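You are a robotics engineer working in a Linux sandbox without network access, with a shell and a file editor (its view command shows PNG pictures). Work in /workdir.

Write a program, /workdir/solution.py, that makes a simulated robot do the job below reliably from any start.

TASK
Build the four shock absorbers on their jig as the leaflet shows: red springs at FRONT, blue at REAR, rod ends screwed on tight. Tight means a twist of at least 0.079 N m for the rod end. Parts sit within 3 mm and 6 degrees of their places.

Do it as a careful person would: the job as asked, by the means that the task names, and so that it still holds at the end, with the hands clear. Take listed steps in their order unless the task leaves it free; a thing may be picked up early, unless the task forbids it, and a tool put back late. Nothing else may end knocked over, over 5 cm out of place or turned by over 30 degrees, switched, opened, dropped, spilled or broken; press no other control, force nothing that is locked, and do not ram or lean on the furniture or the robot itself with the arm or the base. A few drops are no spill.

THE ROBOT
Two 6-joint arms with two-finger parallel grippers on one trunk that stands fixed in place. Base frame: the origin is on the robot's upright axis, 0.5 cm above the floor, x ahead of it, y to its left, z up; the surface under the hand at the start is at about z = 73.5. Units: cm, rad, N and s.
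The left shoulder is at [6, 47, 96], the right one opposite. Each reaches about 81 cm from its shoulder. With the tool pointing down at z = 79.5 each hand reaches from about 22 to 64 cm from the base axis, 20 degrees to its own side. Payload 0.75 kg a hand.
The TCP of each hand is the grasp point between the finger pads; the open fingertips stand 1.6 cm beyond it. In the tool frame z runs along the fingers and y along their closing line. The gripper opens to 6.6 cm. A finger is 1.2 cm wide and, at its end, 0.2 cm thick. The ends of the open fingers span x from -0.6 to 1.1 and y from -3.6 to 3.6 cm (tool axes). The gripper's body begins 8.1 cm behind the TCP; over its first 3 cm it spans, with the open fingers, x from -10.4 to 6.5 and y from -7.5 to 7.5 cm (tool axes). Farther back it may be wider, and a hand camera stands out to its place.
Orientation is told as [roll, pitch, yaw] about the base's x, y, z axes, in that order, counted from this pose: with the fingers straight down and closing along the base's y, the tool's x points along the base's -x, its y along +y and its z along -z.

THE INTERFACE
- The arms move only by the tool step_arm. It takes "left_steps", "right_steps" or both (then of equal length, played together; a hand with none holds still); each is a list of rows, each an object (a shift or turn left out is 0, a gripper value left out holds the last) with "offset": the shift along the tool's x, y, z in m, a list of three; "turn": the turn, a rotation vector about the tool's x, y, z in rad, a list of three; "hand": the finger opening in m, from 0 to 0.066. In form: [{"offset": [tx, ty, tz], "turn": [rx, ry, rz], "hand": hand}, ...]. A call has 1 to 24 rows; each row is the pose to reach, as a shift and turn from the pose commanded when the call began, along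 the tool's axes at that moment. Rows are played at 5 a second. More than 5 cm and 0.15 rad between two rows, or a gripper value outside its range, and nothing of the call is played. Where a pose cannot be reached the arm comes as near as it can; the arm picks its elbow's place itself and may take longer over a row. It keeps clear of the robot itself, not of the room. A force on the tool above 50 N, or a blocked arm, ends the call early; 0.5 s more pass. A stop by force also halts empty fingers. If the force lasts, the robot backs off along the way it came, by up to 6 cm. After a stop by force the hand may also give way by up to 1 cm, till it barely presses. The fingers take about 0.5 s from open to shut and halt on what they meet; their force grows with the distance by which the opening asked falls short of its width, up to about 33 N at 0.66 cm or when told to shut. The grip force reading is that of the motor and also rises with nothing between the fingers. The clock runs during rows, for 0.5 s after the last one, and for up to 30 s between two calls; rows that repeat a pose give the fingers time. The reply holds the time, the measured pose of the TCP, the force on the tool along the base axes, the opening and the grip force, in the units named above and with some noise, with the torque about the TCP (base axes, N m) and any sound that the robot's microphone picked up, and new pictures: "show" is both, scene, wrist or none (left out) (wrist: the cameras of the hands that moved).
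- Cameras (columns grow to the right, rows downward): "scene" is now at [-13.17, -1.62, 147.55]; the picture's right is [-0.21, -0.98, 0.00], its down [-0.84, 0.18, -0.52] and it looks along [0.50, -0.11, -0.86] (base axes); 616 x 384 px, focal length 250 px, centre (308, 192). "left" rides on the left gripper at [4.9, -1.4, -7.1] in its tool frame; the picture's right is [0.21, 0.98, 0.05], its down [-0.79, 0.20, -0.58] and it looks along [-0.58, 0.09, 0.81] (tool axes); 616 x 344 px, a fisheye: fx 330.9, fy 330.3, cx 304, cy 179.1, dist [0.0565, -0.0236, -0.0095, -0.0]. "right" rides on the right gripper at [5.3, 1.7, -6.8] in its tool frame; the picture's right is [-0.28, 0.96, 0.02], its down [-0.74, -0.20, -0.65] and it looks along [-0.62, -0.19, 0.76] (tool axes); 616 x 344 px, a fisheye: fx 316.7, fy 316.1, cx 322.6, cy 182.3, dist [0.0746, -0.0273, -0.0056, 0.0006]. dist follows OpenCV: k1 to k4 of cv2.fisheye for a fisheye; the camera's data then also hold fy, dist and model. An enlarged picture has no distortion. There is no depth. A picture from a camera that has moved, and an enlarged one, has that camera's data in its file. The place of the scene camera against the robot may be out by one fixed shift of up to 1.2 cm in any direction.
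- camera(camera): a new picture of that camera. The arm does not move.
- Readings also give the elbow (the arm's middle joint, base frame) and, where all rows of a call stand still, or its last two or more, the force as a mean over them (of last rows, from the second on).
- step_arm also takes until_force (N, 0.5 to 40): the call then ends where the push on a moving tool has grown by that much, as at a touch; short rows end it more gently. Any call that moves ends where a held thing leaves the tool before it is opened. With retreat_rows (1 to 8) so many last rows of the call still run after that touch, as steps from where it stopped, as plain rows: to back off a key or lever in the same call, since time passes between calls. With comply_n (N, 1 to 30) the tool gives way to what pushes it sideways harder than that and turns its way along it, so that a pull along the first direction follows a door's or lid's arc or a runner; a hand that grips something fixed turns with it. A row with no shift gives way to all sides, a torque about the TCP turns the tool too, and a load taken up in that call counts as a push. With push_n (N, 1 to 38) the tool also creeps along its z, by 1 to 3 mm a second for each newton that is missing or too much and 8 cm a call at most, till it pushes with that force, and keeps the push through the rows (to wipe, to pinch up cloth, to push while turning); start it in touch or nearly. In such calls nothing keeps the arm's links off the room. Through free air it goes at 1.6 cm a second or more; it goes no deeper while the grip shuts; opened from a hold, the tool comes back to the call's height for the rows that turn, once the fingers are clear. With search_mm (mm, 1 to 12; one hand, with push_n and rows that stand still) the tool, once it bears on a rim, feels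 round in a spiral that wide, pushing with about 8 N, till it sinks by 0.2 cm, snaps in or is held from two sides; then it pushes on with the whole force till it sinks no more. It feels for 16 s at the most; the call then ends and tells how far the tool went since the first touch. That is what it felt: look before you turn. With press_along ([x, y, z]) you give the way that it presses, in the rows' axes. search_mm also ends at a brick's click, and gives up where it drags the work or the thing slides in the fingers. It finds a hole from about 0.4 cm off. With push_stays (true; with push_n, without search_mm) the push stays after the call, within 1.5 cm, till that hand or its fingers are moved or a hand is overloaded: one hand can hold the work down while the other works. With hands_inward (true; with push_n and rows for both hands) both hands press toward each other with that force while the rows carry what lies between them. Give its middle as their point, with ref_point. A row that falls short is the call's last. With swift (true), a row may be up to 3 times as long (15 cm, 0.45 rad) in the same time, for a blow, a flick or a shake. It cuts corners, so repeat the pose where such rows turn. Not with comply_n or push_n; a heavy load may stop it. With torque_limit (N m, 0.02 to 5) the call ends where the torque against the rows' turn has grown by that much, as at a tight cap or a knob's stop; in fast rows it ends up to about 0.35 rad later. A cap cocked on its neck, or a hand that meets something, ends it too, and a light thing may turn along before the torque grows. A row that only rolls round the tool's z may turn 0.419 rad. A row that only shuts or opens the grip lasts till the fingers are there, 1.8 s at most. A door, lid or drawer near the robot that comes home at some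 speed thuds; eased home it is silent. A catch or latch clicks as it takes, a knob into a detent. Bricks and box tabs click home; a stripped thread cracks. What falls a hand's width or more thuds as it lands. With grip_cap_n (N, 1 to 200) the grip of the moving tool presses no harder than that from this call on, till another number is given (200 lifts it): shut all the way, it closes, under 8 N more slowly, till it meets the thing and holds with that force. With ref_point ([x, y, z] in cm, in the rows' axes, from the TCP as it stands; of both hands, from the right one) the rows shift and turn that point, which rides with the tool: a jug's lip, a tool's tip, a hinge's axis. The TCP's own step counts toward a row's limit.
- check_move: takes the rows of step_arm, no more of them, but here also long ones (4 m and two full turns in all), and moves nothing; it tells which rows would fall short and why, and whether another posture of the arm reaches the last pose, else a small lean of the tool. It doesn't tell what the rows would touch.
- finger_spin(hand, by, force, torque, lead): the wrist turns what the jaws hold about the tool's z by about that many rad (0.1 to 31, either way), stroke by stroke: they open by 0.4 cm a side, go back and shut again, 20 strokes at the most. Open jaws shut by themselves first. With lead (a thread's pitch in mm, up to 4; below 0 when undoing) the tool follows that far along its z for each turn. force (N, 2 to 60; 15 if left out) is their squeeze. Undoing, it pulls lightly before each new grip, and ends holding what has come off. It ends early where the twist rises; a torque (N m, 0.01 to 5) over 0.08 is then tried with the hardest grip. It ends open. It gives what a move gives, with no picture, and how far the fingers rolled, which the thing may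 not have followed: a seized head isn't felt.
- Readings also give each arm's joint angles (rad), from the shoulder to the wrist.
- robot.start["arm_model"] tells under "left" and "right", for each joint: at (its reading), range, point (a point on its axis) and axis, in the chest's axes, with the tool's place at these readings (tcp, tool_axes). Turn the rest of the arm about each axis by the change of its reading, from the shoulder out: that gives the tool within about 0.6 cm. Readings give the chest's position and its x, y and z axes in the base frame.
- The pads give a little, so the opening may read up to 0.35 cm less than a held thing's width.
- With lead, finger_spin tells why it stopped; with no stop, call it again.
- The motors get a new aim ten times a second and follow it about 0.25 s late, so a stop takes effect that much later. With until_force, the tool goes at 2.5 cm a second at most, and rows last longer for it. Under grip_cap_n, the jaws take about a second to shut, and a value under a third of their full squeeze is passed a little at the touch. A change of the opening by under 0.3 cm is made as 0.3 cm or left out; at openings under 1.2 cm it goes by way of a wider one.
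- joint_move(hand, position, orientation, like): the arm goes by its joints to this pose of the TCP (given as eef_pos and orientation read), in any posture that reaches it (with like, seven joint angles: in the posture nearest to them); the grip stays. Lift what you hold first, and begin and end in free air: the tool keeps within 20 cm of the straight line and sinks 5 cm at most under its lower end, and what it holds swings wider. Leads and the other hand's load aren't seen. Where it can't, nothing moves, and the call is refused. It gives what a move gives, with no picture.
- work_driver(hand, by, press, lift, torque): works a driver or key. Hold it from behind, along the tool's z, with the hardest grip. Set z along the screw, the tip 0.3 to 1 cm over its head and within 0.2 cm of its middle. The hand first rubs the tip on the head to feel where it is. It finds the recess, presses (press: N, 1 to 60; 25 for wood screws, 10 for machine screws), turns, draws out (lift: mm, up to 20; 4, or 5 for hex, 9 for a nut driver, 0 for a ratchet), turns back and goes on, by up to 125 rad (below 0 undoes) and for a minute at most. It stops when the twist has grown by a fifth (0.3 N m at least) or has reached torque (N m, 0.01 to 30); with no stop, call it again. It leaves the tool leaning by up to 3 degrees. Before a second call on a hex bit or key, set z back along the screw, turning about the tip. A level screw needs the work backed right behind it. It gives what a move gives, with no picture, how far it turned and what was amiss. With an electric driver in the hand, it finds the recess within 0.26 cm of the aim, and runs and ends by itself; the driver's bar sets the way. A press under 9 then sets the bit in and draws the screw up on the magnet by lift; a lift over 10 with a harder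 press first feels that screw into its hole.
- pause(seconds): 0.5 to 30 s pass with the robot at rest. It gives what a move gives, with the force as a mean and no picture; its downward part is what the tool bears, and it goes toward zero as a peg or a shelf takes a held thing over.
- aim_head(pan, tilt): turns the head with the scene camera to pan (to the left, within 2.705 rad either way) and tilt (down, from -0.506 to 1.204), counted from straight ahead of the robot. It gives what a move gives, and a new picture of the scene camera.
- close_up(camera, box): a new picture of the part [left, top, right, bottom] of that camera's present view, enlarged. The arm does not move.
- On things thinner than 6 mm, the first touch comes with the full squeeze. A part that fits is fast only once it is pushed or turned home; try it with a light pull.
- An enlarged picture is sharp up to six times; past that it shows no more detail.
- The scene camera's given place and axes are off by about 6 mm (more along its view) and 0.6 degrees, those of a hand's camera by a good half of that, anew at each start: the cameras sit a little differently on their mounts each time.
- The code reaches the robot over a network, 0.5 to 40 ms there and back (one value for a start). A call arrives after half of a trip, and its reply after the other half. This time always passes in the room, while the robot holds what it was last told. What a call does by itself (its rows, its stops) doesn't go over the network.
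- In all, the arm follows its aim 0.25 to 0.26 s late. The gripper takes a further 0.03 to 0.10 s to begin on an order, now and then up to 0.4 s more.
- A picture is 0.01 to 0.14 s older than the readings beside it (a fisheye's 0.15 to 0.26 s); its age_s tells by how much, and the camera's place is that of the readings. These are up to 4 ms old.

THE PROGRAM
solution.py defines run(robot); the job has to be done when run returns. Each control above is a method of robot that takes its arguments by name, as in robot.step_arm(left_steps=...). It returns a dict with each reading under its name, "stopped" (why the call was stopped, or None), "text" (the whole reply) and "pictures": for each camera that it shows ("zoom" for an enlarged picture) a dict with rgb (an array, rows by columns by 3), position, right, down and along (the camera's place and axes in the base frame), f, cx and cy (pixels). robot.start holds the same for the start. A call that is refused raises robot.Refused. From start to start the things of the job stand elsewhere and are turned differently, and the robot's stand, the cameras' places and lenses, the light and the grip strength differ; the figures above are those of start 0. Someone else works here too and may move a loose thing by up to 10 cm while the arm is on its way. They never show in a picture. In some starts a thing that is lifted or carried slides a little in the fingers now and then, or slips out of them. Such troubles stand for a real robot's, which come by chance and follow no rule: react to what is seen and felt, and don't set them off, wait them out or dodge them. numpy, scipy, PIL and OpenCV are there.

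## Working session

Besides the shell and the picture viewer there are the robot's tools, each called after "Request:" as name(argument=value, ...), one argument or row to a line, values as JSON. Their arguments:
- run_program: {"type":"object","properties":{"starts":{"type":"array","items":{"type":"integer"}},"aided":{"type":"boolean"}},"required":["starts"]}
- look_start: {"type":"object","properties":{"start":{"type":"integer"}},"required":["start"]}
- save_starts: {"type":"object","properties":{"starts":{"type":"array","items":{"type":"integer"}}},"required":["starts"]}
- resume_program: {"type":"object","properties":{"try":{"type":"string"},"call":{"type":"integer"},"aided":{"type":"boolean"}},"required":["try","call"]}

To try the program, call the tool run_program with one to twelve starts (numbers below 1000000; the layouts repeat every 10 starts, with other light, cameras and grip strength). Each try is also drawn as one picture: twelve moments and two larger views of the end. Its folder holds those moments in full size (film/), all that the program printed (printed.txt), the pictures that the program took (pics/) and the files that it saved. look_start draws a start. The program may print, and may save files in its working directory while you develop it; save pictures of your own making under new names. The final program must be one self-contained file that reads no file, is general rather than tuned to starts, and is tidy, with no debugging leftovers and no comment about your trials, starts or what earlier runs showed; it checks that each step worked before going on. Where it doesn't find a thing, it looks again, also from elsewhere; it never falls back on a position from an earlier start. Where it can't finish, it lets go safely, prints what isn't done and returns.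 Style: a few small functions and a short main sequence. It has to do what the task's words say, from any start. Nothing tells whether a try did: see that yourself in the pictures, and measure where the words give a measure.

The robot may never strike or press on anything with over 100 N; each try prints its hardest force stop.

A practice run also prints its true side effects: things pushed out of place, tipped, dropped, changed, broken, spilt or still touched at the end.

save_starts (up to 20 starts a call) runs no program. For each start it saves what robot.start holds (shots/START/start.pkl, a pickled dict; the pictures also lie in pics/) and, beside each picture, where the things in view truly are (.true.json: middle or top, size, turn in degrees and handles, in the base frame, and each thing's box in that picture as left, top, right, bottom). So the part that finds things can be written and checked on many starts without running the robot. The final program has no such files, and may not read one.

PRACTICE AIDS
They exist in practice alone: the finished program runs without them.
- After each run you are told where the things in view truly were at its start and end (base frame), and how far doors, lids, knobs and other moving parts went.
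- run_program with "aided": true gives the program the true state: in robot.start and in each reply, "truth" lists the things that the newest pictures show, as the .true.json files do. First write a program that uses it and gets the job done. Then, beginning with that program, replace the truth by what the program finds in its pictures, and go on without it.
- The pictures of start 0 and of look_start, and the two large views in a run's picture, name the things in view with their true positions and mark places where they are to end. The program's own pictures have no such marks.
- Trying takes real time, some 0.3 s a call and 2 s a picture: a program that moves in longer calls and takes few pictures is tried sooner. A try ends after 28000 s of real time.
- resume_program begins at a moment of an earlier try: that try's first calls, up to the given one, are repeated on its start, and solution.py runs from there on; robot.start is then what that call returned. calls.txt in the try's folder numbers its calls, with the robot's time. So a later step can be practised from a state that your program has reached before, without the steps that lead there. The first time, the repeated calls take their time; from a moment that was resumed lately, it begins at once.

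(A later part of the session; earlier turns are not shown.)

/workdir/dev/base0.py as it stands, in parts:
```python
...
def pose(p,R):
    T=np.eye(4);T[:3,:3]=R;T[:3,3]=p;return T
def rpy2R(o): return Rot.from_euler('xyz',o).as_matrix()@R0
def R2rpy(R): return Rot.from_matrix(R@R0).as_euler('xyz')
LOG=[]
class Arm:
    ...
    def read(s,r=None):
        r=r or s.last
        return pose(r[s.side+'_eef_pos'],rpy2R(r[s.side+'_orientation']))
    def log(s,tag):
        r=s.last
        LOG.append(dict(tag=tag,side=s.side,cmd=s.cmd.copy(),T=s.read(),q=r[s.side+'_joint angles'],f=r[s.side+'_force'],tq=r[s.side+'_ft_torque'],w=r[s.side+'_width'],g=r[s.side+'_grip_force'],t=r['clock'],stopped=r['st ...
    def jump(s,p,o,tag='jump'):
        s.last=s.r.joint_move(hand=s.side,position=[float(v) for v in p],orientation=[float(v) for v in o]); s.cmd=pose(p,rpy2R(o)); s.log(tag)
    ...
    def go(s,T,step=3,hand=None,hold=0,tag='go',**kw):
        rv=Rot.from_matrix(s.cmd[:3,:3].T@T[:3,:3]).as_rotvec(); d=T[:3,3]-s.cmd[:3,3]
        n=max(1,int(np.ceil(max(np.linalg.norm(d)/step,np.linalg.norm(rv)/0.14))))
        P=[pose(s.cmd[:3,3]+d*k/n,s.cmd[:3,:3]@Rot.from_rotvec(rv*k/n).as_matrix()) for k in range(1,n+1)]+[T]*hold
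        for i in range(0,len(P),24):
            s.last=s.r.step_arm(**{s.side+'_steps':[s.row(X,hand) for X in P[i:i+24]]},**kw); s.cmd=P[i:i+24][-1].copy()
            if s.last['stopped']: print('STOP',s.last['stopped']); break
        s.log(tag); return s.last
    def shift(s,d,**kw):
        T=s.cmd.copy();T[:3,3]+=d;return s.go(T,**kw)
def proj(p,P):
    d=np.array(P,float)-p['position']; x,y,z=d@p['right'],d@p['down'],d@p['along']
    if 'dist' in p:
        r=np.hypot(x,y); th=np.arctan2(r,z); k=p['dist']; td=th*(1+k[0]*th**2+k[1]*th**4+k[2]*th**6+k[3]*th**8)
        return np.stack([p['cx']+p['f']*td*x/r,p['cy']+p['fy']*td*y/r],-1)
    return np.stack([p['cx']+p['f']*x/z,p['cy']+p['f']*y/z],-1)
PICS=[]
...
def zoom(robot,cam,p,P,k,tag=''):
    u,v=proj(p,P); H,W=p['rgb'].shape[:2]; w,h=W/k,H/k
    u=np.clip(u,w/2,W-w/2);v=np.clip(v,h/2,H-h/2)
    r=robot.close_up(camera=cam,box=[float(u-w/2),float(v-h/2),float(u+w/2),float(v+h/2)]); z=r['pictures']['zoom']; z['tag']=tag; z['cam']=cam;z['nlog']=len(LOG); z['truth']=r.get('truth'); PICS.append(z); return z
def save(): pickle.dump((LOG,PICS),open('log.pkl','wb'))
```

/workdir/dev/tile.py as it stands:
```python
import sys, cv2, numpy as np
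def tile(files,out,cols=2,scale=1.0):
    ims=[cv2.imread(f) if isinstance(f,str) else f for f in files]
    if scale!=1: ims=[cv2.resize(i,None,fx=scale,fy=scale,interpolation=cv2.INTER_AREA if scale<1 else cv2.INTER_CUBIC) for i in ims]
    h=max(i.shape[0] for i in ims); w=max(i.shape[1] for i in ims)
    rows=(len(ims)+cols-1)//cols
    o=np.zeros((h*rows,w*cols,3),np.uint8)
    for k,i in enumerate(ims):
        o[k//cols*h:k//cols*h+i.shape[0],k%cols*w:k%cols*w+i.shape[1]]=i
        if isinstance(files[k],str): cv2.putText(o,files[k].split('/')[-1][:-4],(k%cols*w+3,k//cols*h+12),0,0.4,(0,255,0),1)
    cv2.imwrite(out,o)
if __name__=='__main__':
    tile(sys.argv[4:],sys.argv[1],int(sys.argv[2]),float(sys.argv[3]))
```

Request:
run_program(
  starts=[0],
  aided=true,
)

```text
start 0: the program crashed; ended at 99 s after 134 calls; force stops 0; side effects: none; picture: runs/005_start0/film.png
truly, at the start (base frame, cm): damper middle [47.3, 25.5, 79.4], turned 67.0 degrees; preload collar middle [50.8, -29.9, 73.9], turned -118.0 degrees; red coil spring middle [66.0, 10.4, 76.3], turned -104.0 degrees; yellow spring cup middle [36.0, 5.9, 74.1], turned 35.0 degrees; damper middle [53.2, 23.4, 79.4], turned 37.0 degrees; preload collar middle [47.2, -23.9, 73.9], turned -77.0 degrees; red coil spring middle [65.3, 3.4, 76.3], turned -83.0 degrees; yellow spring cup middle [63.4, -8.1, 74.1], turned 149.0 degrees; damper middle [45.1, 19.6, 79.4], turned -139.0 degrees; preload collar middle [65.8, -20.1, 73.9], turned 155.0 degrees; blue coil spring middle [67.6, 25.9, 76.3], turned -9.0 degrees; yellow spring cup middle [27.6, -3.5, 74.1], turned 3.0 degrees; damper middle [51.0, 17.5, 79.4], turned -157.0 degrees; preload collar middle [39.6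, -43.6, 73.9], turned -175.0 degrees; blue coil spring middle [60.1, -3.8, 76.3], turned -87.0 degrees; yellow spring cup middle [55.1, -9.8, 74.1], turned -50.0 degrees
truly, at the end (base frame, cm): damper middle [47.3, 25.5, 79.4], turned 67.0 degrees; preload collar middle [50.8, -29.9, 73.9], turned -118.0 degrees; red coil spring middle [66.0, 10.4, 76.3], turned -104.0 degrees; yellow spring cup middle [36.0, 5.9, 74.1], turned 35.0 degrees; damper middle [53.2, 23.4, 79.4], turned 37.0 degrees; preload collar middle [47.2, -23.9, 73.9], turned -77.0 degrees; red coil spring middle [65.3, 3.4, 76.3], turned -83.0 degrees; yellow spring cup middle [63.4, -8.1, 74.1], turned 149.0 degrees; damper middle [45.1, 19.6, 79.4], turned -139.0 degrees; preload collar middle [65.8, -20.1, 73.9], turned 155.0 degrees; blue coil spring middle [67.6, 25.9, 76.3], turned -9.0 degrees; yellow spring cup middle [27.6, -3.5, 74.1], turned 3.0 degrees; damper middle [51.0, 17.5, 79.4], turned -157.0 degrees; preload collar middle [39.6, -43.6, 73.9], turned -175.0 degrees; blue coil spring middle [60.1, -3.8, 76.3], turned -87.0 degrees; yellow spring cup middle [55.1, -9.8, 74.1], turned -50.0 degrees
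every row is in reach
right hand would fall short: row 1 (row 1: the arm is stretched; short by 89.9 cm and 0.0 rad; no clear posture reaches the last pose from here)
time 41.23187851905823 93.5
Traceback (most recent call last):
  File "solution.py", line 66, in run
    R.jump([47,-10,95],[0.75,0,1.57]); zoom(robot,'scene',p,[50,-10,100],4)
    ~~~~~~^^^^^^^^^^^^^^^^^^^^^^^^^^^
  File "solution.py", line 19, in jump
    s.last=s.r.joint_move(hand=s.side,position=[float(v) for v in p],orientation=[float(v) for v in o]); s.cmd=pose(p,rpy2R(o)); s.log(tag)
           ~~~~~~~~~~~~~~^^^^^^^^^^^^^^^^^^^^^^^^^^^^^^^^^^^^^^^^^^^^^^^^^^^^^^^^^^^^^^^^^^^^^^^^^^^^^^
Refused: it found no way there; nothing moved
```

```bash
cd /workdir; d=$(ls -d runs/*_start0 | tail -1); cat $d/printed.txt; ls $d/pics/*.png; python3 dev/tile.py dev/a.png 2 1 $(ls $d/pics/*.png | tail -n +4)
```

```text
every row is in reach
right hand would fall short: row 1 (row 1: the arm is stretched; short by 89.9 cm and 0.0 rad; no clear posture reaches the last pose from here)
time 41.23187851905823 93.5
Traceback (most recent call last):
  File "solution.py", line 66, in run
    R.jump([47,-10,95],[0.75,0,1.57]); zoom(robot,'scene',p,[50,-10,100],4)
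    ~~~~~~^^^^^^^^^^^^^^^^^^^^^^^^^^^
  File "solution.py", line 19, in jump
    s.last=s.r.joint_move(hand=s.side,position=[float(v) for v in p],orientation=[float(v) for v in o]); s.cmd=pose(p,rpy2R(o)); s.log(tag)
           ~~~~~~~~~~~~~~^^^^^^^^^^^^^^^^^^^^^^^^^^^^^^^^^^^^^^^^^^^^^^^^^^^^^^^^^^^^^^^^^^^^^^^^^^^^^^
Refused: it found no way there; nothing moved
runs/005_start0/pics/000_left.png
runs/005_start0/pics/000_right.png
runs/005_start0/pics/000_scene.png
runs/005_start0/pics/144_left.png
runs/005_start0/pics/145_right.png
runs/005_start0/pics/146_zoom.png
runs/005_start0/pics/147_zoom.png
runs/005_start0/pics/148_scene.png
runs/005_start0/pics/149_zoom.png
runs/005_start0/pics/151_zoom.png
```

View /workdir/dev/a.png

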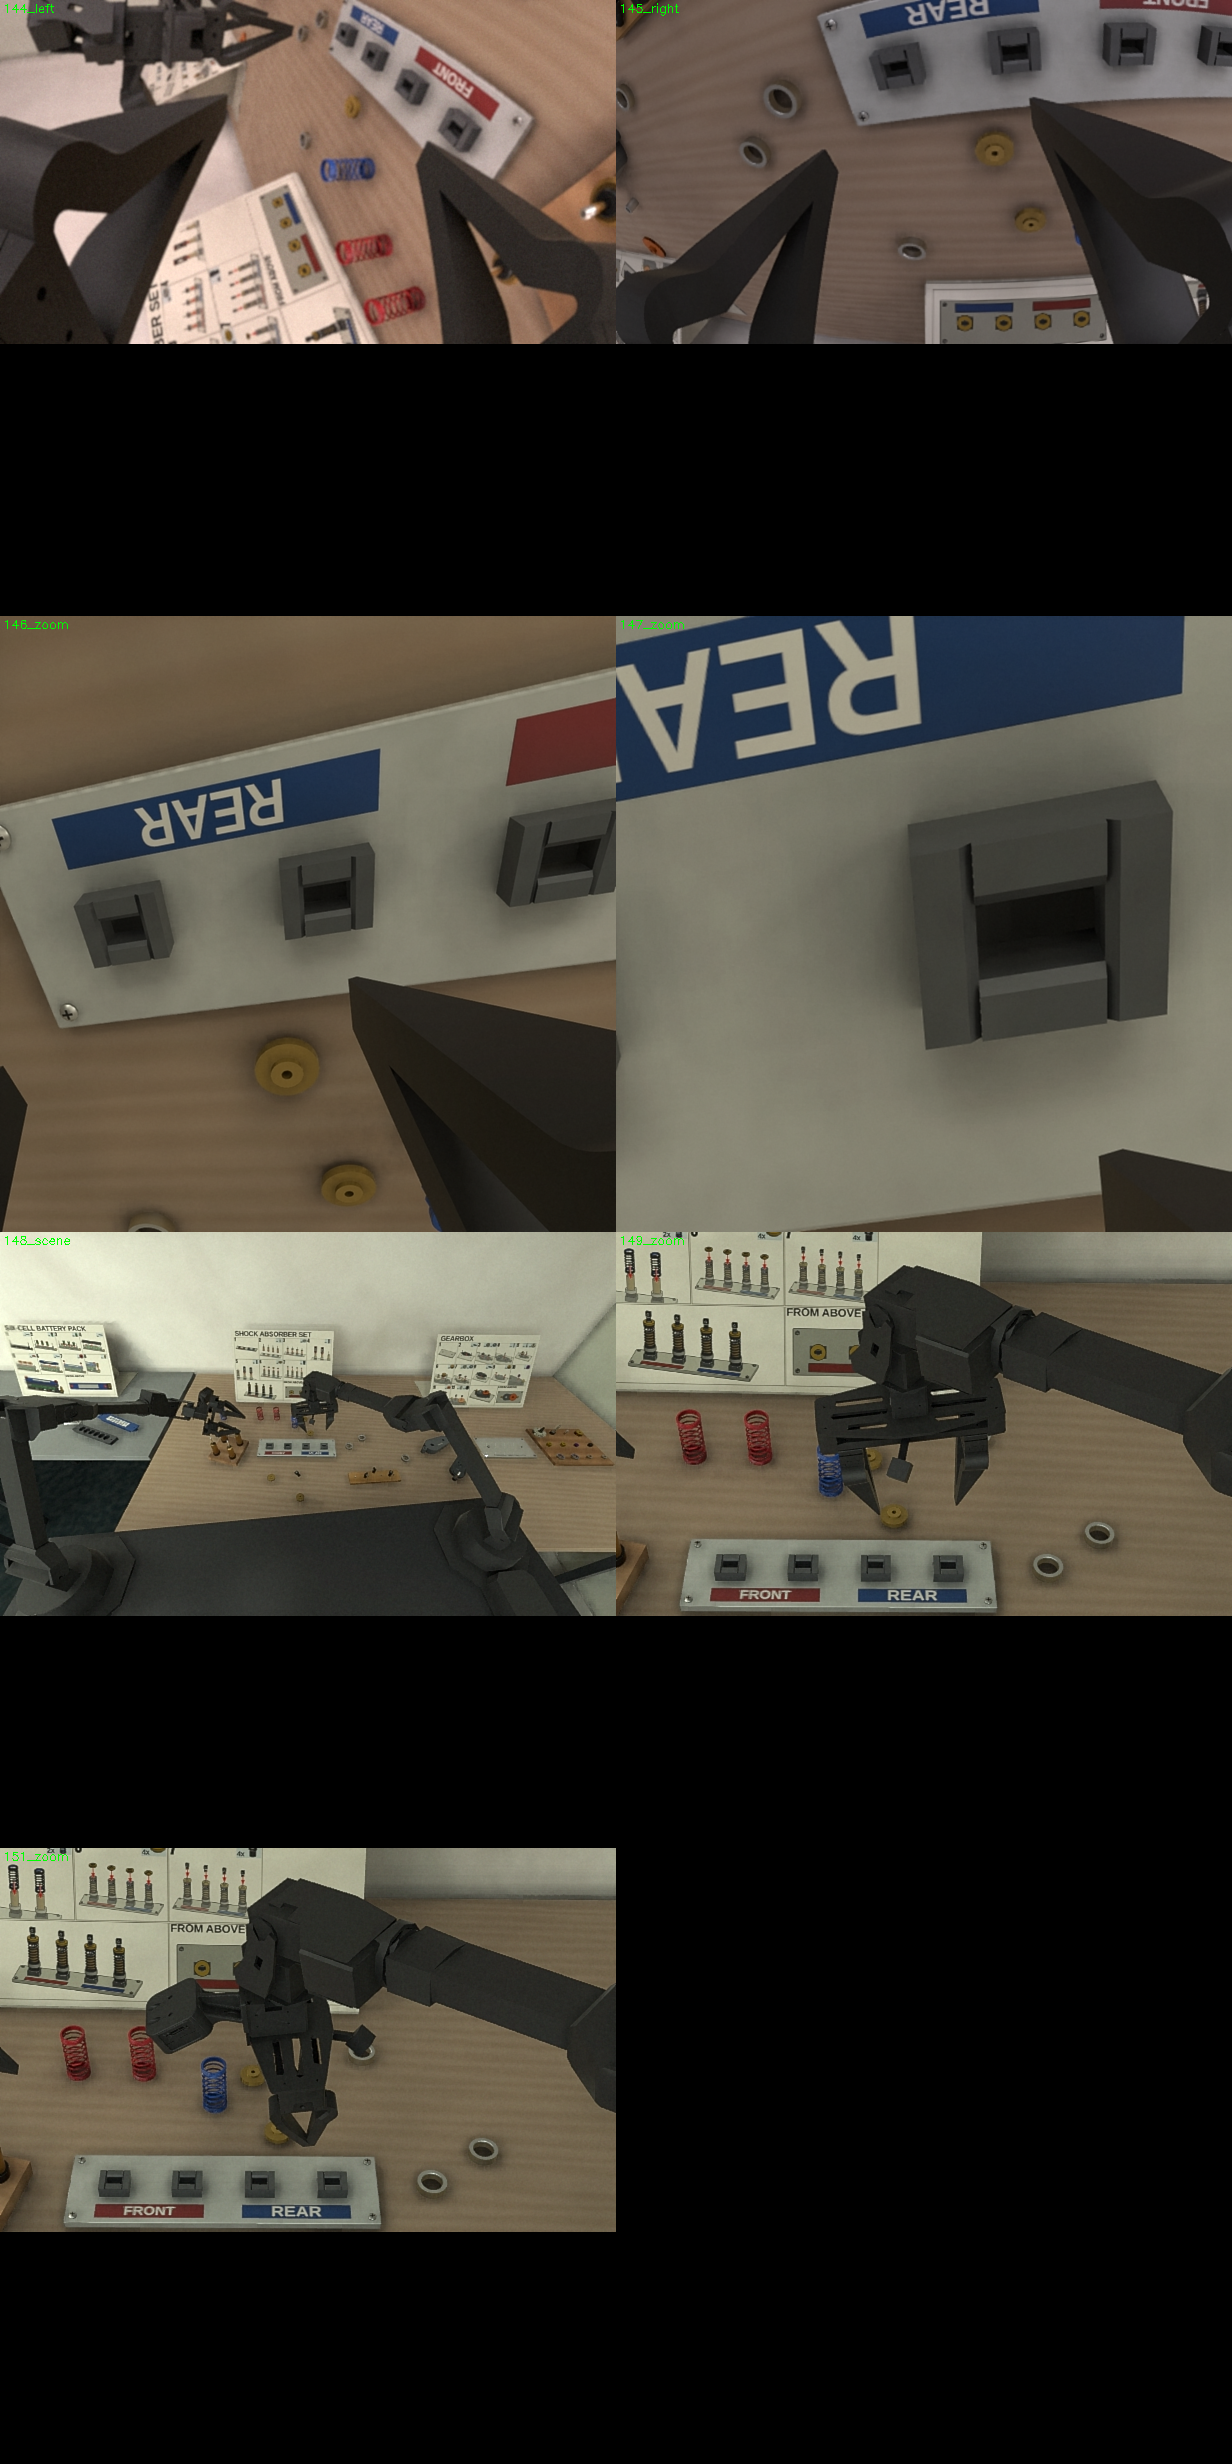

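```bash
cd /workdir; cat runs/005_start0/pics/14[567]*.json; echo
cat >> dev/base0.py <<'E'
def run(robot):
    t0=time.time()
    try: main(robot)
    finally:
        save(); print('real time',round(time.time()-t0))
E
cat dev/base0.py - > solution.py <<'E'
def main(robot):
    L,R=Arm(robot,'left'),Arm(robot,'right')
    R.jump([47,-10,88],[0,0,0]); R.shift([0,0,0],hold=5)
    for ax in range(3):
        for sg in (1,-1,1):
            for k in range(10 if sg==1 else 20):
                d=np.zeros(3);d[ax]=0.1*sg;R.shift(d,tag=f'ax{ax}')
    J=np.array([47,-2,74.5])
    for A,B,park in ((R,L,[25,55,105]),(L,R,[25,-60,105])):
        B.jump(park,[0,0,0])
        for p,o in [([42,-2,90],[0,0,0]),([42,-2,96],[0,0,0]),([42,-2,90],[0,0,0]),([42,-2,86],[0,0,0]),([42,-2,90],[0,0,0]),([42,-8,90],[0,0,0]),([42,-2,90],[0,0,0]),([42,4,90],[0,0,0]),([42,-2,90],[0,0,0]),
                    ([44,-6,92],[0,0,0.8]),([42,-2,90],[0,0,0]),([44,2,92],[0,0,-0.8]),([42,-2,90],[0,0,0]),([28,-2,85],[0,0,0]),([47,-25,85] if A is R else [47,21,92],[0,0,1.57 if A is R else -1.57]),([58,-2,90],[0,0,2.9 if A is R else -2.9]),([50,-2,90],[0,0.5,0]),([42,-8,90],[0.5,0,0]),([42,4,90],[-0.5,0,0])]:
            try:
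                if abs(o[2]-R2rpy(A.cmd[:3,:3])[2])>1.6: A.jump(p,o)
                A.go(pose(p,rpy2R(o)),hold=3,tag='cal')
            except robot.Refused as e: print(p,o,e); continue
            c=dict(robot.start['pictures'][A.side]); M=A.read()@np.linalg.inv(A.read(robot.start))
            c['position']=M[:3,:3]@c['position']+M[:3,3]
            for k in ('right','down','along'): c[k]=M[:3,:3]@c[k]
            u,v=proj(c,J); 
            r=robot.close_up(camera=A.side,box=[max(0,u-200),max(0,v-100),min(616,u+200),max(v,0)+100]); z=r['pictures']['zoom']; z['cam']=A.side; z['nlog']=len(LOG); PICS.append(z)
    L.jump([25,55,105],[0,0,0])
    r=robot.aim_head(pan=-0.1,tilt=0.8); p=r['pictures']['scene']
    zoom(robot,'scene',p,J,6)
E
```

```text
{"position": [41.33, -8.57, 93.49], "right": [0.2716, 0.9615, -0.0429], "down": [0.7525, -0.1844, 0.6322], "along": [0.6, -0.2039, -0.7736], "f": 316.7, "cx": 322.6, "cy": 182.3, "fy": 316.1, "dist": [0.0746, -0.0273, -0.0056, 0.0006], "model": "fisheye", "age_s": 0.231}{"position": [41.33, -8.57, 93.49], "right": [0.2716, 0.9615, -0.0429], "down": [0.7525, -0.1844, 0.6322], "along": [0.6, -0.2039, -0.7736], "f": 516.2, "cx": 194.0, "cy": 505.7, "age_s": 0.248}{"position": [41.33, -8.57, 93.49], "right": [0.2716, 0.9615, -0.0429], "down": [0.7525, -0.1844, 0.6322], "along": [0.6, -0.2039, -0.7736], "f": 1419.9, "cx": 59.4, "cy": 933.3, "age_s": 0.231}
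```

Request:
run_program(
  starts=[0],
  aided=true,
)

```text
start 0: the program crashed; ended at 120 s after 151 calls; force stops 0; side effects: none; picture: runs/006_start0/film.png
truly, at the start (base frame, cm): damper middle [47.3, 25.5, 79.4], turned 67.0 degrees; preload collar middle [50.8, -29.9, 73.9], turned -118.0 degrees; red coil spring middle [66.0, 10.4, 76.3], turned -104.0 degrees; yellow spring cup middle [36.0, 5.9, 74.1], turned 35.0 degrees; damper middle [53.2, 23.4, 79.4], turned 37.0 degrees; preload collar middle [47.2, -23.9, 73.9], turned -77.0 degrees; red coil spring middle [65.3, 3.4, 76.3], turned -83.0 degrees; yellow spring cup middle [63.4, -8.1, 74.1], turned 149.0 degrees; damper middle [45.1, 19.6, 79.4], turned -139.0 degrees; preload collar middle [65.8, -20.1, 73.9], turned 155.0 degrees; blue coil spring middle [67.6, 25.9, 76.3], turned -9.0 degrees; yellow spring cup middle [27.6, -3.5, 74.1], turned 3.0 degrees; damper middle [51.0, 17.5, 79.4], turned -157.0 degrees; preload collar middle [39.6, -43.6, 73.9], turned -175.0 degrees; blue coil spring middle [60.1, -3.8, 76.3], turned -87.0 degrees; yellow spring cup middle [55.1, -9.8, 74.1], turned -50.0 degrees
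truly, at the end (base frame, cm): damper middle [47.3, 25.5, 79.4], turned 67.0 degrees; preload collar middle [50.8, -29.9, 73.9], turned -118.0 degrees; red coil spring middle [66.0, 10.4, 76.3], turned -104.0 degrees; yellow spring cup middle [36.0, 5.9, 74.1], turned 35.0 degrees; damper middle [53.2, 23.4, 79.4], turned 37.0 degrees; preload collar middle [47.2, -23.9, 73.9], turned -77.0 degrees; red coil spring middle [65.3, 3.4, 76.3], turned -83.0 degrees; yellow spring cup middle [63.4, -8.1, 74.1], turned 149.0 degrees; damper middle [45.1, 19.6, 79.4], turned -139.0 degrees; preload collar middle [65.8, -20.1, 73.9], turned 155.0 degrees; blue coil spring middle [67.6, 25.9, 76.3], turned -9.0 degrees; yellow spring cup middle [27.6, -3.5, 74.1], turned 3.0 degrees; damper middle [51.0, 17.5, 79.4], turned -157.0 degrees; preload collar middle [39.6, -43.6, 73.9], turned -175.0 degrees; blue coil spring middle [60.1, -3.8, 76.3], turned -87.0 degrees; yellow spring cup middle [55.1, -9.8, 74.1], turned -50.0 degrees
real time 57
Traceback (most recent call last):
  File "solution.py", line 51, in run
    try: main(robot)
         ~~~~^^^^^^^
  File "solution.py", line 74, in main
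    r=robot.close_up(camera=A.side,box=[max(0,u-200),max(0,v-100),min(616,u+200),max(v,0)+100]); z=r['pictures']['zoom']; z['cam']=A.side; z['nlog']=len(LOG); PICS.append(z)
Refused: 382.47309521673697 is not a number from 0 to 344
```

```bash
cd /workdir; cat > dev/kin.py <<'E'
import numpy as np, pickle
from scipy.spatial.transform import Rotation as Rot
from base0 import *
class Kin:
    def __init__(s,start,side):
        m=start['arm_model'][side]; I=[0,1,3,4,5,6]; c=np.array([0,0,96.])
        s.q0=np.array(m['at'])[I]; s.pt=np.array(m['point'])[I]+c; s.ax=np.array(m['axis'])[I]; s.ax/=np.linalg.norm(s.ax,axis=1)[:,None]
        s.T0=pose(np.array(m['tcp'])+c,Rot.from_matrix(np.array(m['tool_axes']).T).as_matrix())
    def fk(s,q,jac=False):
        M=np.eye(4);A=[];P=[]
        for d,p,a in zip(q-s.q0,s.pt,s.ax):
            A.append(M[:3,:3]@a);P.append(M[:3,:3]@p+M[:3,3])
            R=Rot.from_rotvec(a*d).as_matrix(); M=M@pose(p-R@p,R)
        T=M@s.T0
        if jac:
            A=np.array(A);P=np.array(P);return T,np.vstack([np.cross(A,T[:3,3]-P).T,A.T])
        return T
    def ik(s,T,q):
        q=np.array(q,float)
        if len(q)==7:q=q[[0,1,3,4,5,6]]
        for i in range(10):
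            X,J=s.fk(q,True); e=np.r_[T[:3,3]-X[:3,3],Rot.from_matrix(T[:3,:3]@X[:3,:3].T).as_rotvec()]
            q=q+np.linalg.solve(J,e)
        return q
E
cd dev; python3 -c "import matplotlib; print(matplotlib.__version__)"; python3 - <<'E'
from kin import *
np.set_printoptions(precision=2,suppress=True,linewidth=200)
LOG,PICS=pickle.load(open('../runs/006_start0/log.pkl','rb'))
K=Kin(pickle.load(open('../shots/0/start.pkl','rb')),'right')
q00=None
for i,l in enumerate(LOG):
    qc=K.ik(l['cmd'],l['q']); qr=K.ik(l['T'],l['q']); q=np.array(l['q'])[[0,1,3,4,5,6]]
    if q00 is None: q00=qc
    if i%3==1 or i>121 or i==0: print(l['tag'],l['cmd'][:3,3],l['T'][:3,3]-l['cmd'][:3,3],'qc',np.round((qc-q00)*1000) if i<=121 else '','err',np.round((qr-qc)*1000,1),l['f'])
E
```

```text
jump [ 47. -10.  88.] [-0.51 -0.25 -0.66] qc [0. 0. 0. 0. 0. 0.] err [ 2.2  1.1 20.5  1.7  1.2 -0.2] [-13.8, -12.2, 0.0]
go [ 47. -10.  88.] [-0.47 -0.18 -0.69] qc [ 0.  0. -0.  0.  0.  0.] err [ 2.7  4.9 14.3  1.6  3.5 -1.7] [-13.2, -11.4, -0.7]
ax0 [ 47.3 -10.   88. ] [-0.39 -0.09 -0.7 ] qc [ -4.  11. -20.  -0.   9.  -4.] err [ 3.5  1.6 20.8 -0.  -8.9 -0.5] [-12.7, -10.8, -1.0]
ax0 [ 47.6 -10.   88. ] [-0.32 -0.03 -0.74] qc [ -7.  22. -41.  -0.  19.  -7.] err [ 3.5  6.1 13.6 -0.1 -6.2 -0.6] [-16.5, -13.8, -2.5]
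ax0 [ 47.9 -10.   88. ] [-0.39 -0.15 -0.68] qc [-11.  33. -63.  -0.  29. -11.] err [ 2.2  0.2 22.6  1.2 -7.8 -0. ] [-11.9, -10.6, -0.6]
ax0 [ 47.8 -10.   88. ] [-0.22 -0.16 -0.82] qc [-10.  30. -55.  -0.  26. -10.] err [ 0.1 10.3  8.3  1.  -0.8 -2.1] [6.4, 5.3, 4.1]
ax0 [ 47.5 -10.   88. ] [-0.16 -0.23 -1.29] qc [ -6.  18. -34.  -0.  16.  -6.] err [-1.4 21.3  3.7  0.6 -0.2 -5.6] [9.1, 7.1, 1.9]
ax0 [ 47.2 -10.   88. ] [-0.17 -0.36 -1.92] qc [ -2.   7. -13.  -0.   6.  -2.] err [-3.3 33.5  2.4  1.4  0.3 -6.9] [12.5, 10.5, 0.9]
ax0 [ 46.9 -10.   88. ] [-0.32 -0.47 -2.63] qc [ 1. -4.  7.  0. -3.  1.] err [-2.7 45.2  5.2  0.7 -0.  -7.4] [17.0, 14.3, -0.4]
ax0 [ 46.6 -10.   88. ] [-0.27 -0.42 -2.85] qc [  5. -14.  26.   0. -12.   5.] err [-2.6 53.5 -2.6  0.6  2.2 -8.4] [17.5, 15.3, -1.2]
ax0 [ 46.3 -10.   88. ] [-0.35 -0.43 -2.92] qc [  9. -24.  45.   0. -21.   9.] err [-1.8 51.3  4.3  0.9 -2.5 -7.7] [18.2, 14.9, -0.6]
ax0 [ 46. -10.  88.] [-0.39 -0.5  -2.91] qc [ 12. -34.  63.   0. -29.  12.] err [-2.3 48.  10.7  1.1 -5.5 -7.3] [17.6, 15.4, -2.0]
ax0 [ 46.3 -10.   88. ] [-0.6  -0.39 -2.58] qc [  9. -24.  45.   0. -21.   9.] err [ 1.4 36.3 20.9  2.1 -9.  -3.6] [-4.7, -3.2, -4.9]
ax0 [ 46.6 -10.   88. ] [-0.57 -0.25 -2.07] qc [  5. -14.  26.   0. -12.   5.] err [  3.3  25.6  22.9   1.1 -11.7  -0.3] [-7.0, -6.4, -4.6]
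ax0 [ 46.9 -10.   88. ] [-0.54 -0.14 -1.43] qc [ 1. -4.  7.  0. -3.  1.] err [ 4.2 14.4 21.8  1.5 -9.2 -0.3] [-10.3, -10.0, -2.7]
ax1 [47.  -9.8 88. ] [-0.4  -0.28 -1.03] qc [  3.   6. -12.   0.   6.   3.] err [  0.5   4.3  26.9   1.8 -11.3  -4. ] [-13.7, -12.2, -0.6]
ax1 [47.  -9.5 88. ] [-0.19 -0.33 -0.76] qc [  7.  16. -31.   0.  14.   7.] err [-2.3  2.  21.9  0.7 -9.8 -6.5] [-16.2, -14.0, -1.7]
ax1 [47.  -9.2 88. ] [-0.18 -0.33 -0.7 ] qc [ 11.  27. -50.   0.  23.  11.] err [-2.4  1.6 20.7  0.7 -8.1 -7.6] [-16.4, -15.3, -1.7]
ax1 [47.  -9.1 88. ] [-0.17 -0.26 -0.77] qc [ 12.  30. -56.   0.  26.  12.] err [-1.9  5.5 15.6  1.4 -6.2 -7.1] [-12.5, -11.7, -1.3]
ax1 [47.  -9.4 88. ] [-0.25 -0.02 -1.03] qc [  8.  20. -37.   0.  17.   8.] err [ 2.1 17.9  1.2  1.9  0.8 -4.3] [6.9, 6.0, 3.4]
ax1 [47.  -9.7 88. ] [-0.24  0.03 -1.31] qc [  4.  10. -18.   0.   8.   4.] err [ 3.5 25.7 -3.8 -0.4  1.5  0.4] [8.2, 7.8, 2.1]
ax1 [ 47. -10.  88.] [-0.42 -0.07 -2.07] qc [-0.  0. -0.  0.  0. -0.] err [ 3.6 36.7  1.6  1.6 -0.8 -1. ] [12.5, 12.7, 0.9]
ax1 [ 47.  -10.3  88. ] [-0.48 -0.17 -2.57] qc [ -4. -10.  18.  -0.  -8.  -4.] err [ 3.  47.8 -1.7  1.4  3.5 -1.9] [14.6, 13.4, -0.5]
ax1 [ 47.  -10.6  88. ] [-0.47 -0.23 -2.83] qc [ -8. -19.  35.  -0. -16.  -8.] err [ 2.4 52.3 -0.9  0.4  1.7 -0.3] [16.8, 16.9, -1.8]
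ax1 [ 47.  -10.9  88. ] [-0.55 -0.25 -2.84] qc [-12. -28.  52.  -0. -24. -12.] err [ 2.7 50.6  3.2  1.5  0.9 -0.4] [17.0, 16.1, -1.7]
ax1 [ 47.  -10.8  88. ] [-0.48 -0.46 -2.88] qc [-11. -25.  46.  -0. -21. -11.] err [-0.5 45.7 13.5  0.1 -6.1 -3.3] [4.2, 2.8, -4.5]
ax1 [ 47.  -10.5  88. ] [-0.46 -0.53 -2.63] qc [ -7. -16.  29.  -0. -14.  -7.] err [-2.1 37.  21.   1.2 -9.8 -5.9] [-1.8, -2.2, -4.5]
ax1 [ 47.  -10.2  88. ] [-0.37 -0.47 -2.04] qc [-3. -6. 12. -0. -6. -3.] err [-2.3 25.8 21.4  1.3 -9.6 -6.9] [-7.4, -6.9, -3.7]
ax2 [ 47.  -10.   88.1] [-0.22 -0.31 -1.4 ] qc [ 0. -1. -2. -0.  3.  0.] err [-2.  19.7 10.8  1.2 -3.5 -8.3] [-11.3, -10.7, -2.3]
ax2 [ 47.  -10.   88.4] [-0.24 -0.29 -1.56] qc [ 0. -3. -8. -0. 11.  0.] err [-1.5 20.6 14.5  1.3 -8.1 -6.9] [-10.4, -9.0, -2.2]
ax2 [ 47.  -10.   88.7] [-0.27 -0.35 -1.76] qc [  0.  -5. -14.  -0.  19.   0.] err [-1.8 24.2 14.5  0.9 -6.1 -7.2] [-9.1, -9.3, -2.3]
ax2 [ 47. -10.  89.] [-0.24 -0.34 -1.74] qc [  0.  -7. -20.  -0.  28.   0.] err [-1.8 24.2 13.8  0.3 -6.1 -7.1] [-9.6, -8.6, -4.4]
ax2 [ 47.  -10.   88.7] [-0.24 -0.33 -1.44] qc [  0.  -5. -14.  -0.  19.   0.] err [-1.6 22.5  6.8  0.3  2.5 -6.9] [-3.5, -2.6, -1.2]
ax2 [ 47.  -10.   88.4] [-0.08 -0.18 -1.16] qc [ 0. -3. -8. -0. 11.  0.] err [-2.  22.3 -2.4  1.5  2.8 -7.4] [6.9, 6.2, 2.8]
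ax2 [ 47.  -10.   88.1] [-0.23 -0.27 -1.4 ] qc [ 0. -1. -2. -0.  3.  0.] err [-1.  21.2  7.9  0.5 -1.5 -6.3] [6.5, 4.5, 1.3]
ax2 [ 47.  -10.   87.8] [-0.26 -0.33 -1.38] qc [-0.  2.  4.  0. -5. -0.] err [-1.5 18.5 12.4  0.5 -3.2 -6.8] [8.8, 8.2, 2.7]
ax2 [ 47.  -10.   87.5] [-0.25 -0.29 -1.22] qc [ -0.   4.   9.   0. -13.  -0.] err [-1.1 16.3 11.   0.7 -2.5 -6.4] [8.2, 6.8, 2.9]
ax2 [ 47.  -10.   87.2] [-0.2  -0.25 -0.92] qc [ -0.   7.  15.   0. -21.  -0.] err [-1.3 14.1  4.9  0.9  3.  -6.5] [1.5, 3.1, 1.7]
ax2 [ 47.  -10.   87.1] [-0.21 -0.26 -1.05] qc [ -0.   7.  17.   0. -24.  -0.] err [-1.3 12.2 12.9  1.  -5.9 -6.6] [-7.8, -8.2, -1.6]
ax2 [ 47.  -10.   87.4] [-0.18 -0.27 -1.19] qc [ -0.   5.  11.   0. -16.  -0.] err [-1.8 13.9 14.4  1.  -9.1 -7.1] [2.8, 1.1, 1.5]
ax2 [ 47.  -10.   87.7] [-0.26 -0.33 -1.41] qc [-0.  2.  6.  0. -8. -0.] err [-1.7 18.3 13.8  1.2 -5.1 -8.2] [-10.0, -9.7, -2.7]
ax2 [ 47. -10.  88.] [-0.32 -0.4  -1.64] qc [ 0.  0. -0. -0.  0.  0.] err [-2.4 19.8 18.9  2.4 -7.3 -8.1] [-10.5, -9.6, -3.5]
jump [ 25.  55. 105.] [ 0.22  0.03 -0.29] qc  err [-358418.3   -8613.1   24681.1  116848.5  375593.6  -49841.5] [9.2, 2.9, 6.1]
cal [42. -2. 90.] [-0.24 -0.28 -0.83] qc  err [ -0.1  -4.4  36.1   1.  -15.5  -5.2] [-15.8, -20.5, -3.2]
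cal [42. -2. 96.] [-0.17 -0.23 -1.44] qc  err [ -0.5  53.8 -62.7   1.1  25.2  -4.3] [-4.6, -5.5, 0.8]
cal [42. -2. 90.] [-0.44 -0.57 -3.81] qc  err [ -0.4  36.8  57.    0.5 -37.   -3.2] [18.6, 23.4, -0.5]
cal [42. -2. 86.] [-0.34 -0.39 -2.45] qc  err [ -0.2  30.2  24.2   1.6 -19.7  -2.7] [11.3, 12.3, 1.1]
cal [42. -2. 90.] [-0.26 -0.33 -2.74] qc  err [ -0.   27.8  38.2  -0.1 -27.6  -2.4] [-6.7, -7.8, -4.4]
cal [42. -8. 90.] [-0.33 -0.31 -3.44] qc  err [  0.   57.2  14.2   1.5 -18.4   1. ] [14.3, 15.8, -1.6]
cal [42. -2. 90.] [ 0.04 -0.36 -1.36] qc  err [ -4.5   3.5  38.7   0.2 -26.6  -5.6] [-15.3, -20.1, -3.1]
cal [42.  4. 90.] [ 0.03 -4.45 -1.56] qc  err [ -43.9  226.7 -430.1   -0.2  223.5  -43.9] [-5.5, -7.3, 1.2]
cal [42. -2. 90.] [-0.36 -4.42 -3.5 ] qc  err [ -46.5 -129.4  363.8    1.4 -179.9  -45.6] [16.1, 18.0, -2.2]
cal [44. -6. 92.] [-0.35 -4.05 -3.41] qc  err [ -47.7  -93.7  287.8    1.  -149.1  -45.8] [14.2, 14.5, -1.7]
cal [42. -2. 90.] [-0.23 -4.33 -1.46] qc  err [ -46.7 -176.4  381.     0.2 -189.7  -47. ] [-12.0, -15.4, -2.4]
cal [44.  2. 92.] [-0.25 -4.28 -1.44] qc  err [ -41.9   88.3 -157.6    1.5   83.3  -42.5] [-5.0, -5.0, 1.3]
cal [42. -2. 90.] [-0.58 -4.29 -3.48] qc  err [ -40.8 -134.1  371.9   -1.2 -185.9  -38.4] [15.3, 17.9, -1.7]
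cal [28. -2. 85.] [-0.28 -4.49 -2.83] qc  err [ -35.8  -51.9  201.8   -4.4 -102.1  -32. ] [8.4, 12.7, -3.6]Traceback (most recent call last):
  File "<string>", line 1, in <module>
    import matplotlib; print(matplotlib.__version__)
    ^^^^^^^^^^^^^^^^^
ModuleNotFoundError: No module named 'matplotlib'
```

```bash
cd /workdir/dev; pip list 2>/dev/null | head -30; which gcc g++ cc; python3 - <<'E'
from kin import *
np.set_printoptions(precision=2,suppress=True,linewidth=200)
LOG,PICS=pickle.load(open('../runs/006_start0/log.pkl','rb'))
K=Kin(pickle.load(open('../shots/0/start.pkl','rb')),'right')
q00=None
for i,l in enumerate(LOG[:62]):
    qc=K.ik(l['cmd'],l['q']); q=np.array(l['q'])[[0,1,3,4,5,6]]
    if q00 is None: q00=qc; print(q00)
    print(' '.join('%4.0f'%v for v in (qc-q00)*1000),'|',' '.join('%4.0f'%v for v in (q-q00)*1000),'|',' '.join('%4.0f'%v for v in (q-qc)*1000), l['T'][:3,3]-K.fk(q)[:3,3])
for l in LOG[122:]:
    t=l['text'].split('\n')
    print([x for x in t if not x.startswith(('left_','right_','chest','head','clock'))])
E
```

```text
[0.73 0.8  0.93 0.   1.41 0.73]
   0    0    0    0    0    0 |    3    2   20    2    2   -0 |    3    2   20    2    2   -0 [ 0.03 -0.02  0.01]
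   0    0   -0    0    0    0 |    3    5   16    2    1   -0 |    3    5   16    2    1   -0 [ 0.   -0.01  0.03]
  -1    4   -7   -0    3   -1 |    1    7   13    2    1   -2 |    2    3   19    2   -2   -1 [-0.01  0.03  0.04]
  -2    7  -13   -0    6   -2 |    1   12    1    2    1   -3 |    3    4   14    2   -5   -1 [ 0.02 -0.02 -0.04]
  -4   11  -20   -0    9   -4 |   -1   14    1    2    1   -3 |    3    3   21    2   -8    0 [0.01 0.04 0.07]
  -5   15  -27   -0   13   -5 |   -1   19   -8    2    2   -5 |    4    4   19    2  -10   -0 [ 0.   -0.04  0.03]
  -6   18  -34   -0   16   -6 |   -3   24  -20    2    9   -7 |    3    5   14    2   -7   -1 [ 0.03 -0.03  0.02]
  -7   22  -41   -0   19   -7 |   -4   28  -27    2   13   -7 |    3    6   14    2   -6   -0 [ 0.02 -0.   -0.02]
  -8   26  -48   -0   22   -8 |   -4   31  -34    2   16   -7 |    4    5   14    2   -6    1 [ 0.04 -0.06 -0.08]
 -10   30  -55   -0   26  -10 |   -6   33  -38    2   20   -9 |    4    3   17    2   -5    0 [ 0.02 -0.03 -0.  ]
 -11   33  -63   -0   29  -11 |   -8   33  -39    2   20  -10 |    3   -1   23    2   -9    1 [ 0.02 -0.03 -0.03]
 -12   37  -70   -0   33  -12 |  -10   38  -46    2   23  -12 |    2    0   24    2   -9   -0 [-0.02  0.03  0.06]
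 -11   33  -63   -0   29  -11 |  -10   38  -48    2   23  -12 |    1    4   14    2   -6   -1 [-0.02  0.   -0.03]
 -10   30  -55   -0   26  -10 |  -10   40  -46    2   23  -12 |   -0   10    9    2   -2   -3 [-0.02  0.01  0.01]
  -8   26  -48   -0   22   -8 |  -10   40  -45    2   22  -12 |   -2   14    3    2   -0   -4 [-0.03 -0.01 -0.  ]
  -7   22  -41   -0   19   -7 |  -10   40  -39    2   22  -12 |   -3   18    2    2    3   -5 [-0.01  0.04 -0.01]
  -6   18  -34   -0   16   -6 |   -8   40  -32    2   16  -12 |   -2   21    2    2    0   -6 [-0.03 -0.01 -0.05]
  -5   15  -27   -0   13   -5 |   -6   40  -25    2   15  -10 |   -1   25    2    2    3   -5 [0.04 0.01 0.01]
  -4   11  -20   -0    9   -4 |   -4   42  -18    2   11  -10 |   -0   31    2    2    2   -7 [ 0.09 -0.02  0.1 ]
  -2    7  -13   -0    6   -2 |   -4   42  -11    2    6  -10 |   -2   34    2    2    0   -8 [ 0.06 -0.07  0.05]
  -1    4   -7   -0    3   -1 |   -3   42    1    2    1   -7 |   -2   38    7    2   -2   -6 [-0.    0.01  0.01]
  -0   -0    0    0    0   -0 |   -3   42    2    2    1   -7 |   -3   42    2    2    1   -7 [0.01 0.03 0.03]
   1   -4    7    0   -3    1 |   -1   42   13    2   -5   -7 |   -2   45    6    2   -2   -8 [ 0.02 -0.03  0.03]
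   2   -7   13    0   -6    2 |   -1   42   13    2   -5   -5 |   -3   49   -0    2    1   -8 [-0.02  0.04  0.01]
   4  -11   20    0   -9    4 |    3   40   22    2   -8   -3 |   -1   50    2    2    1   -7 [ 0.03 -0.06 -0.04]
   5  -14   26    0  -12    5 |    3   40   22    2  -10   -3 |   -2   54   -4    2    2   -8 [ 0.01 -0.07 -0.04]
   6  -17   32    0  -15    6 |    3   37   32    2  -15   -2 |   -3   54   -1    2    0   -8 [ 0.04 -0.03  0.03]
   7  -21   39    0  -18    7 |    4   30   44    2  -20   -0 |   -3   50    5    1   -2   -8 [-0.03  0.02  0.05]
   9  -24   45    0  -21    9 |    6   28   48    2  -22    2 |   -3   52    3    1   -1   -7 [-0.02  0.02 -0.02]
  10  -28   51    0  -24   10 |    8   23   57    2  -25    2 |   -2   50    6    1   -1   -8 [ 0.04 -0.02 -0.  ]
  11  -31   57    0  -27   11 |    8   19   64    2  -29    4 |   -3   50    6    1   -2   -7 [ 0.01 -0.02  0.04]
  12  -34   63    0  -29   12 |   10   14   74    2  -34    5 |   -2   48   10    1   -4   -8 [ 0.01  0.   -0.02]
  11  -31   57    0  -27   11 |   10   14   76    2  -34    5 |   -1   45   18    1   -7   -6 [0.03 0.03 0.04]
  10  -28   51    0  -24   10 |   10   14   71    2  -32    5 |    0   41   20    1   -8   -5 [-0.01  0.01  0.02]
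   9  -24   45    0  -21    9 |   10   14   65    2  -29    5 |    1   38   20    1   -8   -4 [-0.    0.01  0.05]
   7  -21   39    0  -18    7 |   10   14   62    2  -29    5 |    3   34   23    1  -11   -3 [0.02 0.   0.04]
   6  -17   32    0  -15    6 |   10   12   53    2  -25    5 |    4   29   20    2  -10   -1 [ 0.01 -0.02 -0.03]
   5  -14   26    0  -12    5 |    8   12   48    2  -22    5 |    3   26   22    2  -10   -0 [ 0.01  0.01 -0.03]
   4  -11   20    0   -9    4 |    8   12   48    2  -22    5 |    4   22   28    2  -13    1 [ 0.04  0.02 -0.01]
   2   -7   13    0   -6    2 |    6   12   39    2  -18    4 |    4   19   26    2  -12    1 [-0.02  0.01 -0.05]
   1   -4    7    0   -3    1 |    6   12   29    2  -13    2 |    5   15   22    2  -10    1 [ 0.03 -0.02  0.05]
  -0    0   -0   -0    0   -0 |    3   12   20    2   -8   -0 |    3   12   20    2   -8   -0 [0.02 0.02 0.06]
   1    3   -6    0    3    1 |    3   12   16    2   -6   -0 |    2    8   22    2   -8   -2 [0.   0.03 0.05]
   3    6  -12    0    6    3 |    3   12   15    2   -6   -0 |    0    5   27    2  -11   -3 [-0.01  0.02  0.05]
   4   10  -18    0    8    4 |    3   10    6    2   -3   -0 |   -1   -0   24    2  -11   -4 [-0.02  0.01 -0.06]
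   5   13  -24    0   11    5 |    3   17   -6    2    4   -0 |   -2    4   18    2   -7   -6 [0.01 0.02 0.03]
   7   16  -31    0   14    7 |    4   19  -10    2    4   -0 |   -3    2   21    2  -10   -7 [-0.03 -0.02 -0.03]
   8   20  -37    0   17    8 |    4   24  -20    2    9   -0 |   -4    4   17    2   -8   -8 [-0.02 -0.01  0.03]
   9   23  -43    0   20    9 |    8   26  -24    2   11    2 |   -1    2   19    1   -9   -8 [ 0.04 -0.06  0.02]
  11   27  -50    0   23   11 |    8   30  -29    2   15    4 |   -3    3   21    1   -8   -7 [0.01 0.01 0.08]
  12   30  -56    0   26   12 |   10   33  -34    2   16    4 |   -2    2   22    1  -10   -8 [ 0.05 -0.04  0.06]
  13   34  -63    0   29   13 |   10   37  -41    2   20    5 |   -3    3   22    1   -9   -9 [-0.    0.01  0.04]
  12   30  -56    0   26   12 |   10   37  -41    2   20    5 |   -2    6   15    1   -6   -7 [-0.    0.01  0.04]
  11   27  -50    0   23   11 |   10   37  -41    2   20    5 |   -1   10    9    1   -3   -6 [-0.    0.01  0.04]
   9   23  -43    0   20    9 |   10   37  -41    2   20    5 |    1   13    2    1    0   -5 [-0.    0.01  0.03]
   8   20  -37    0   17    8 |   10   37  -34    2   16    5 |    2   17    3    2   -1   -3 [-0.01  0.01 -0.01]
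   7   16  -31    0   14    7 |   10   37  -29    2   15    5 |    3   20    2    2    1   -2 [ 0.03 -0.03 -0.02]
   5   13  -24    0   11    5 |    8   37  -24    2   11    4 |    3   24    0    2   -0   -2 [ 0.03 -0.06  0.  ]
   4   10  -18    0    8    4 |    8   37  -24    2   11    4 |    4   27   -6    2    3   -0 [ 0.03 -0.06  0.  ]
   3    6  -12    0    6    3 |    6   38  -17    2    8    4 |    3   31   -5    2    3    1 [-0.02 -0.02 -0.02]
   1    3   -6    0    3    1 |    4   38  -13    2    8    2 |    3   34   -7    2    6    0 [-0.01  0.04  0.01]
  -0    0   -0    0    0   -0 |    4   38    1    2    1   -0 |    4   38    1    2    1   -0 [0.03 0.01 0.02]
[]
["right joints allow a turn about the tool's z of: [2.094, -3.84]"]
['right hand out of reach, approached as far as the arm can: row 2 (row 2: the arm is stretched; short by 0.7 cm and 0.0 rad)', "right joints allow a turn about the tool's z of: [2.094, -3.84]"]
["right joints allow a turn about the tool's z of: [2.094, -3.84]"]
["right joints allow a turn about the tool's z of: [2.094, -3.84]"]
["right joints allow a turn about the tool's z of: [2.094, -3.84]"]
["right joints allow a turn about the tool's z of: [2.094, -3.84]"]
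["right joints allow a turn about the tool's z of: [2.094, -3.84]"]
['right hand out of reach, approached as far as the arm can: row 1 (row 1: the arm is stretched; short by 0.9 cm and 0.0 rad)', "right joints allow a turn about the tool's z of: [2.094, -3.84]"]
["right joints allow a turn about the tool's z of: [2.094, -3.84]"]
["right joints allow a turn about the tool's z of: [2.967, -2.967]"]
["right joints allow a turn about the tool's z of: [2.094, -3.84]"]
["right joints allow a turn about the tool's z of: [0.0, 0.0]"]
["right joints allow a turn about the tool's z of: [2.094, -3.84]"]
["right joints allow a turn about the tool's z of: [1.92, -4.014]"]which: no gcc in (/usr/local/sbin:/usr/local/bin:/usr/sbin:/usr/bin:/sbin:/bin)
which: no g++ in (/usr/local/sbin:/usr/local/bin:/usr/sbin:/usr/bin:/sbin:/bin)
which: no cc in (/usr/local/sbin:/usr/local/bin:/usr/sbin:/usr/bin:/sbin:/bin)
```

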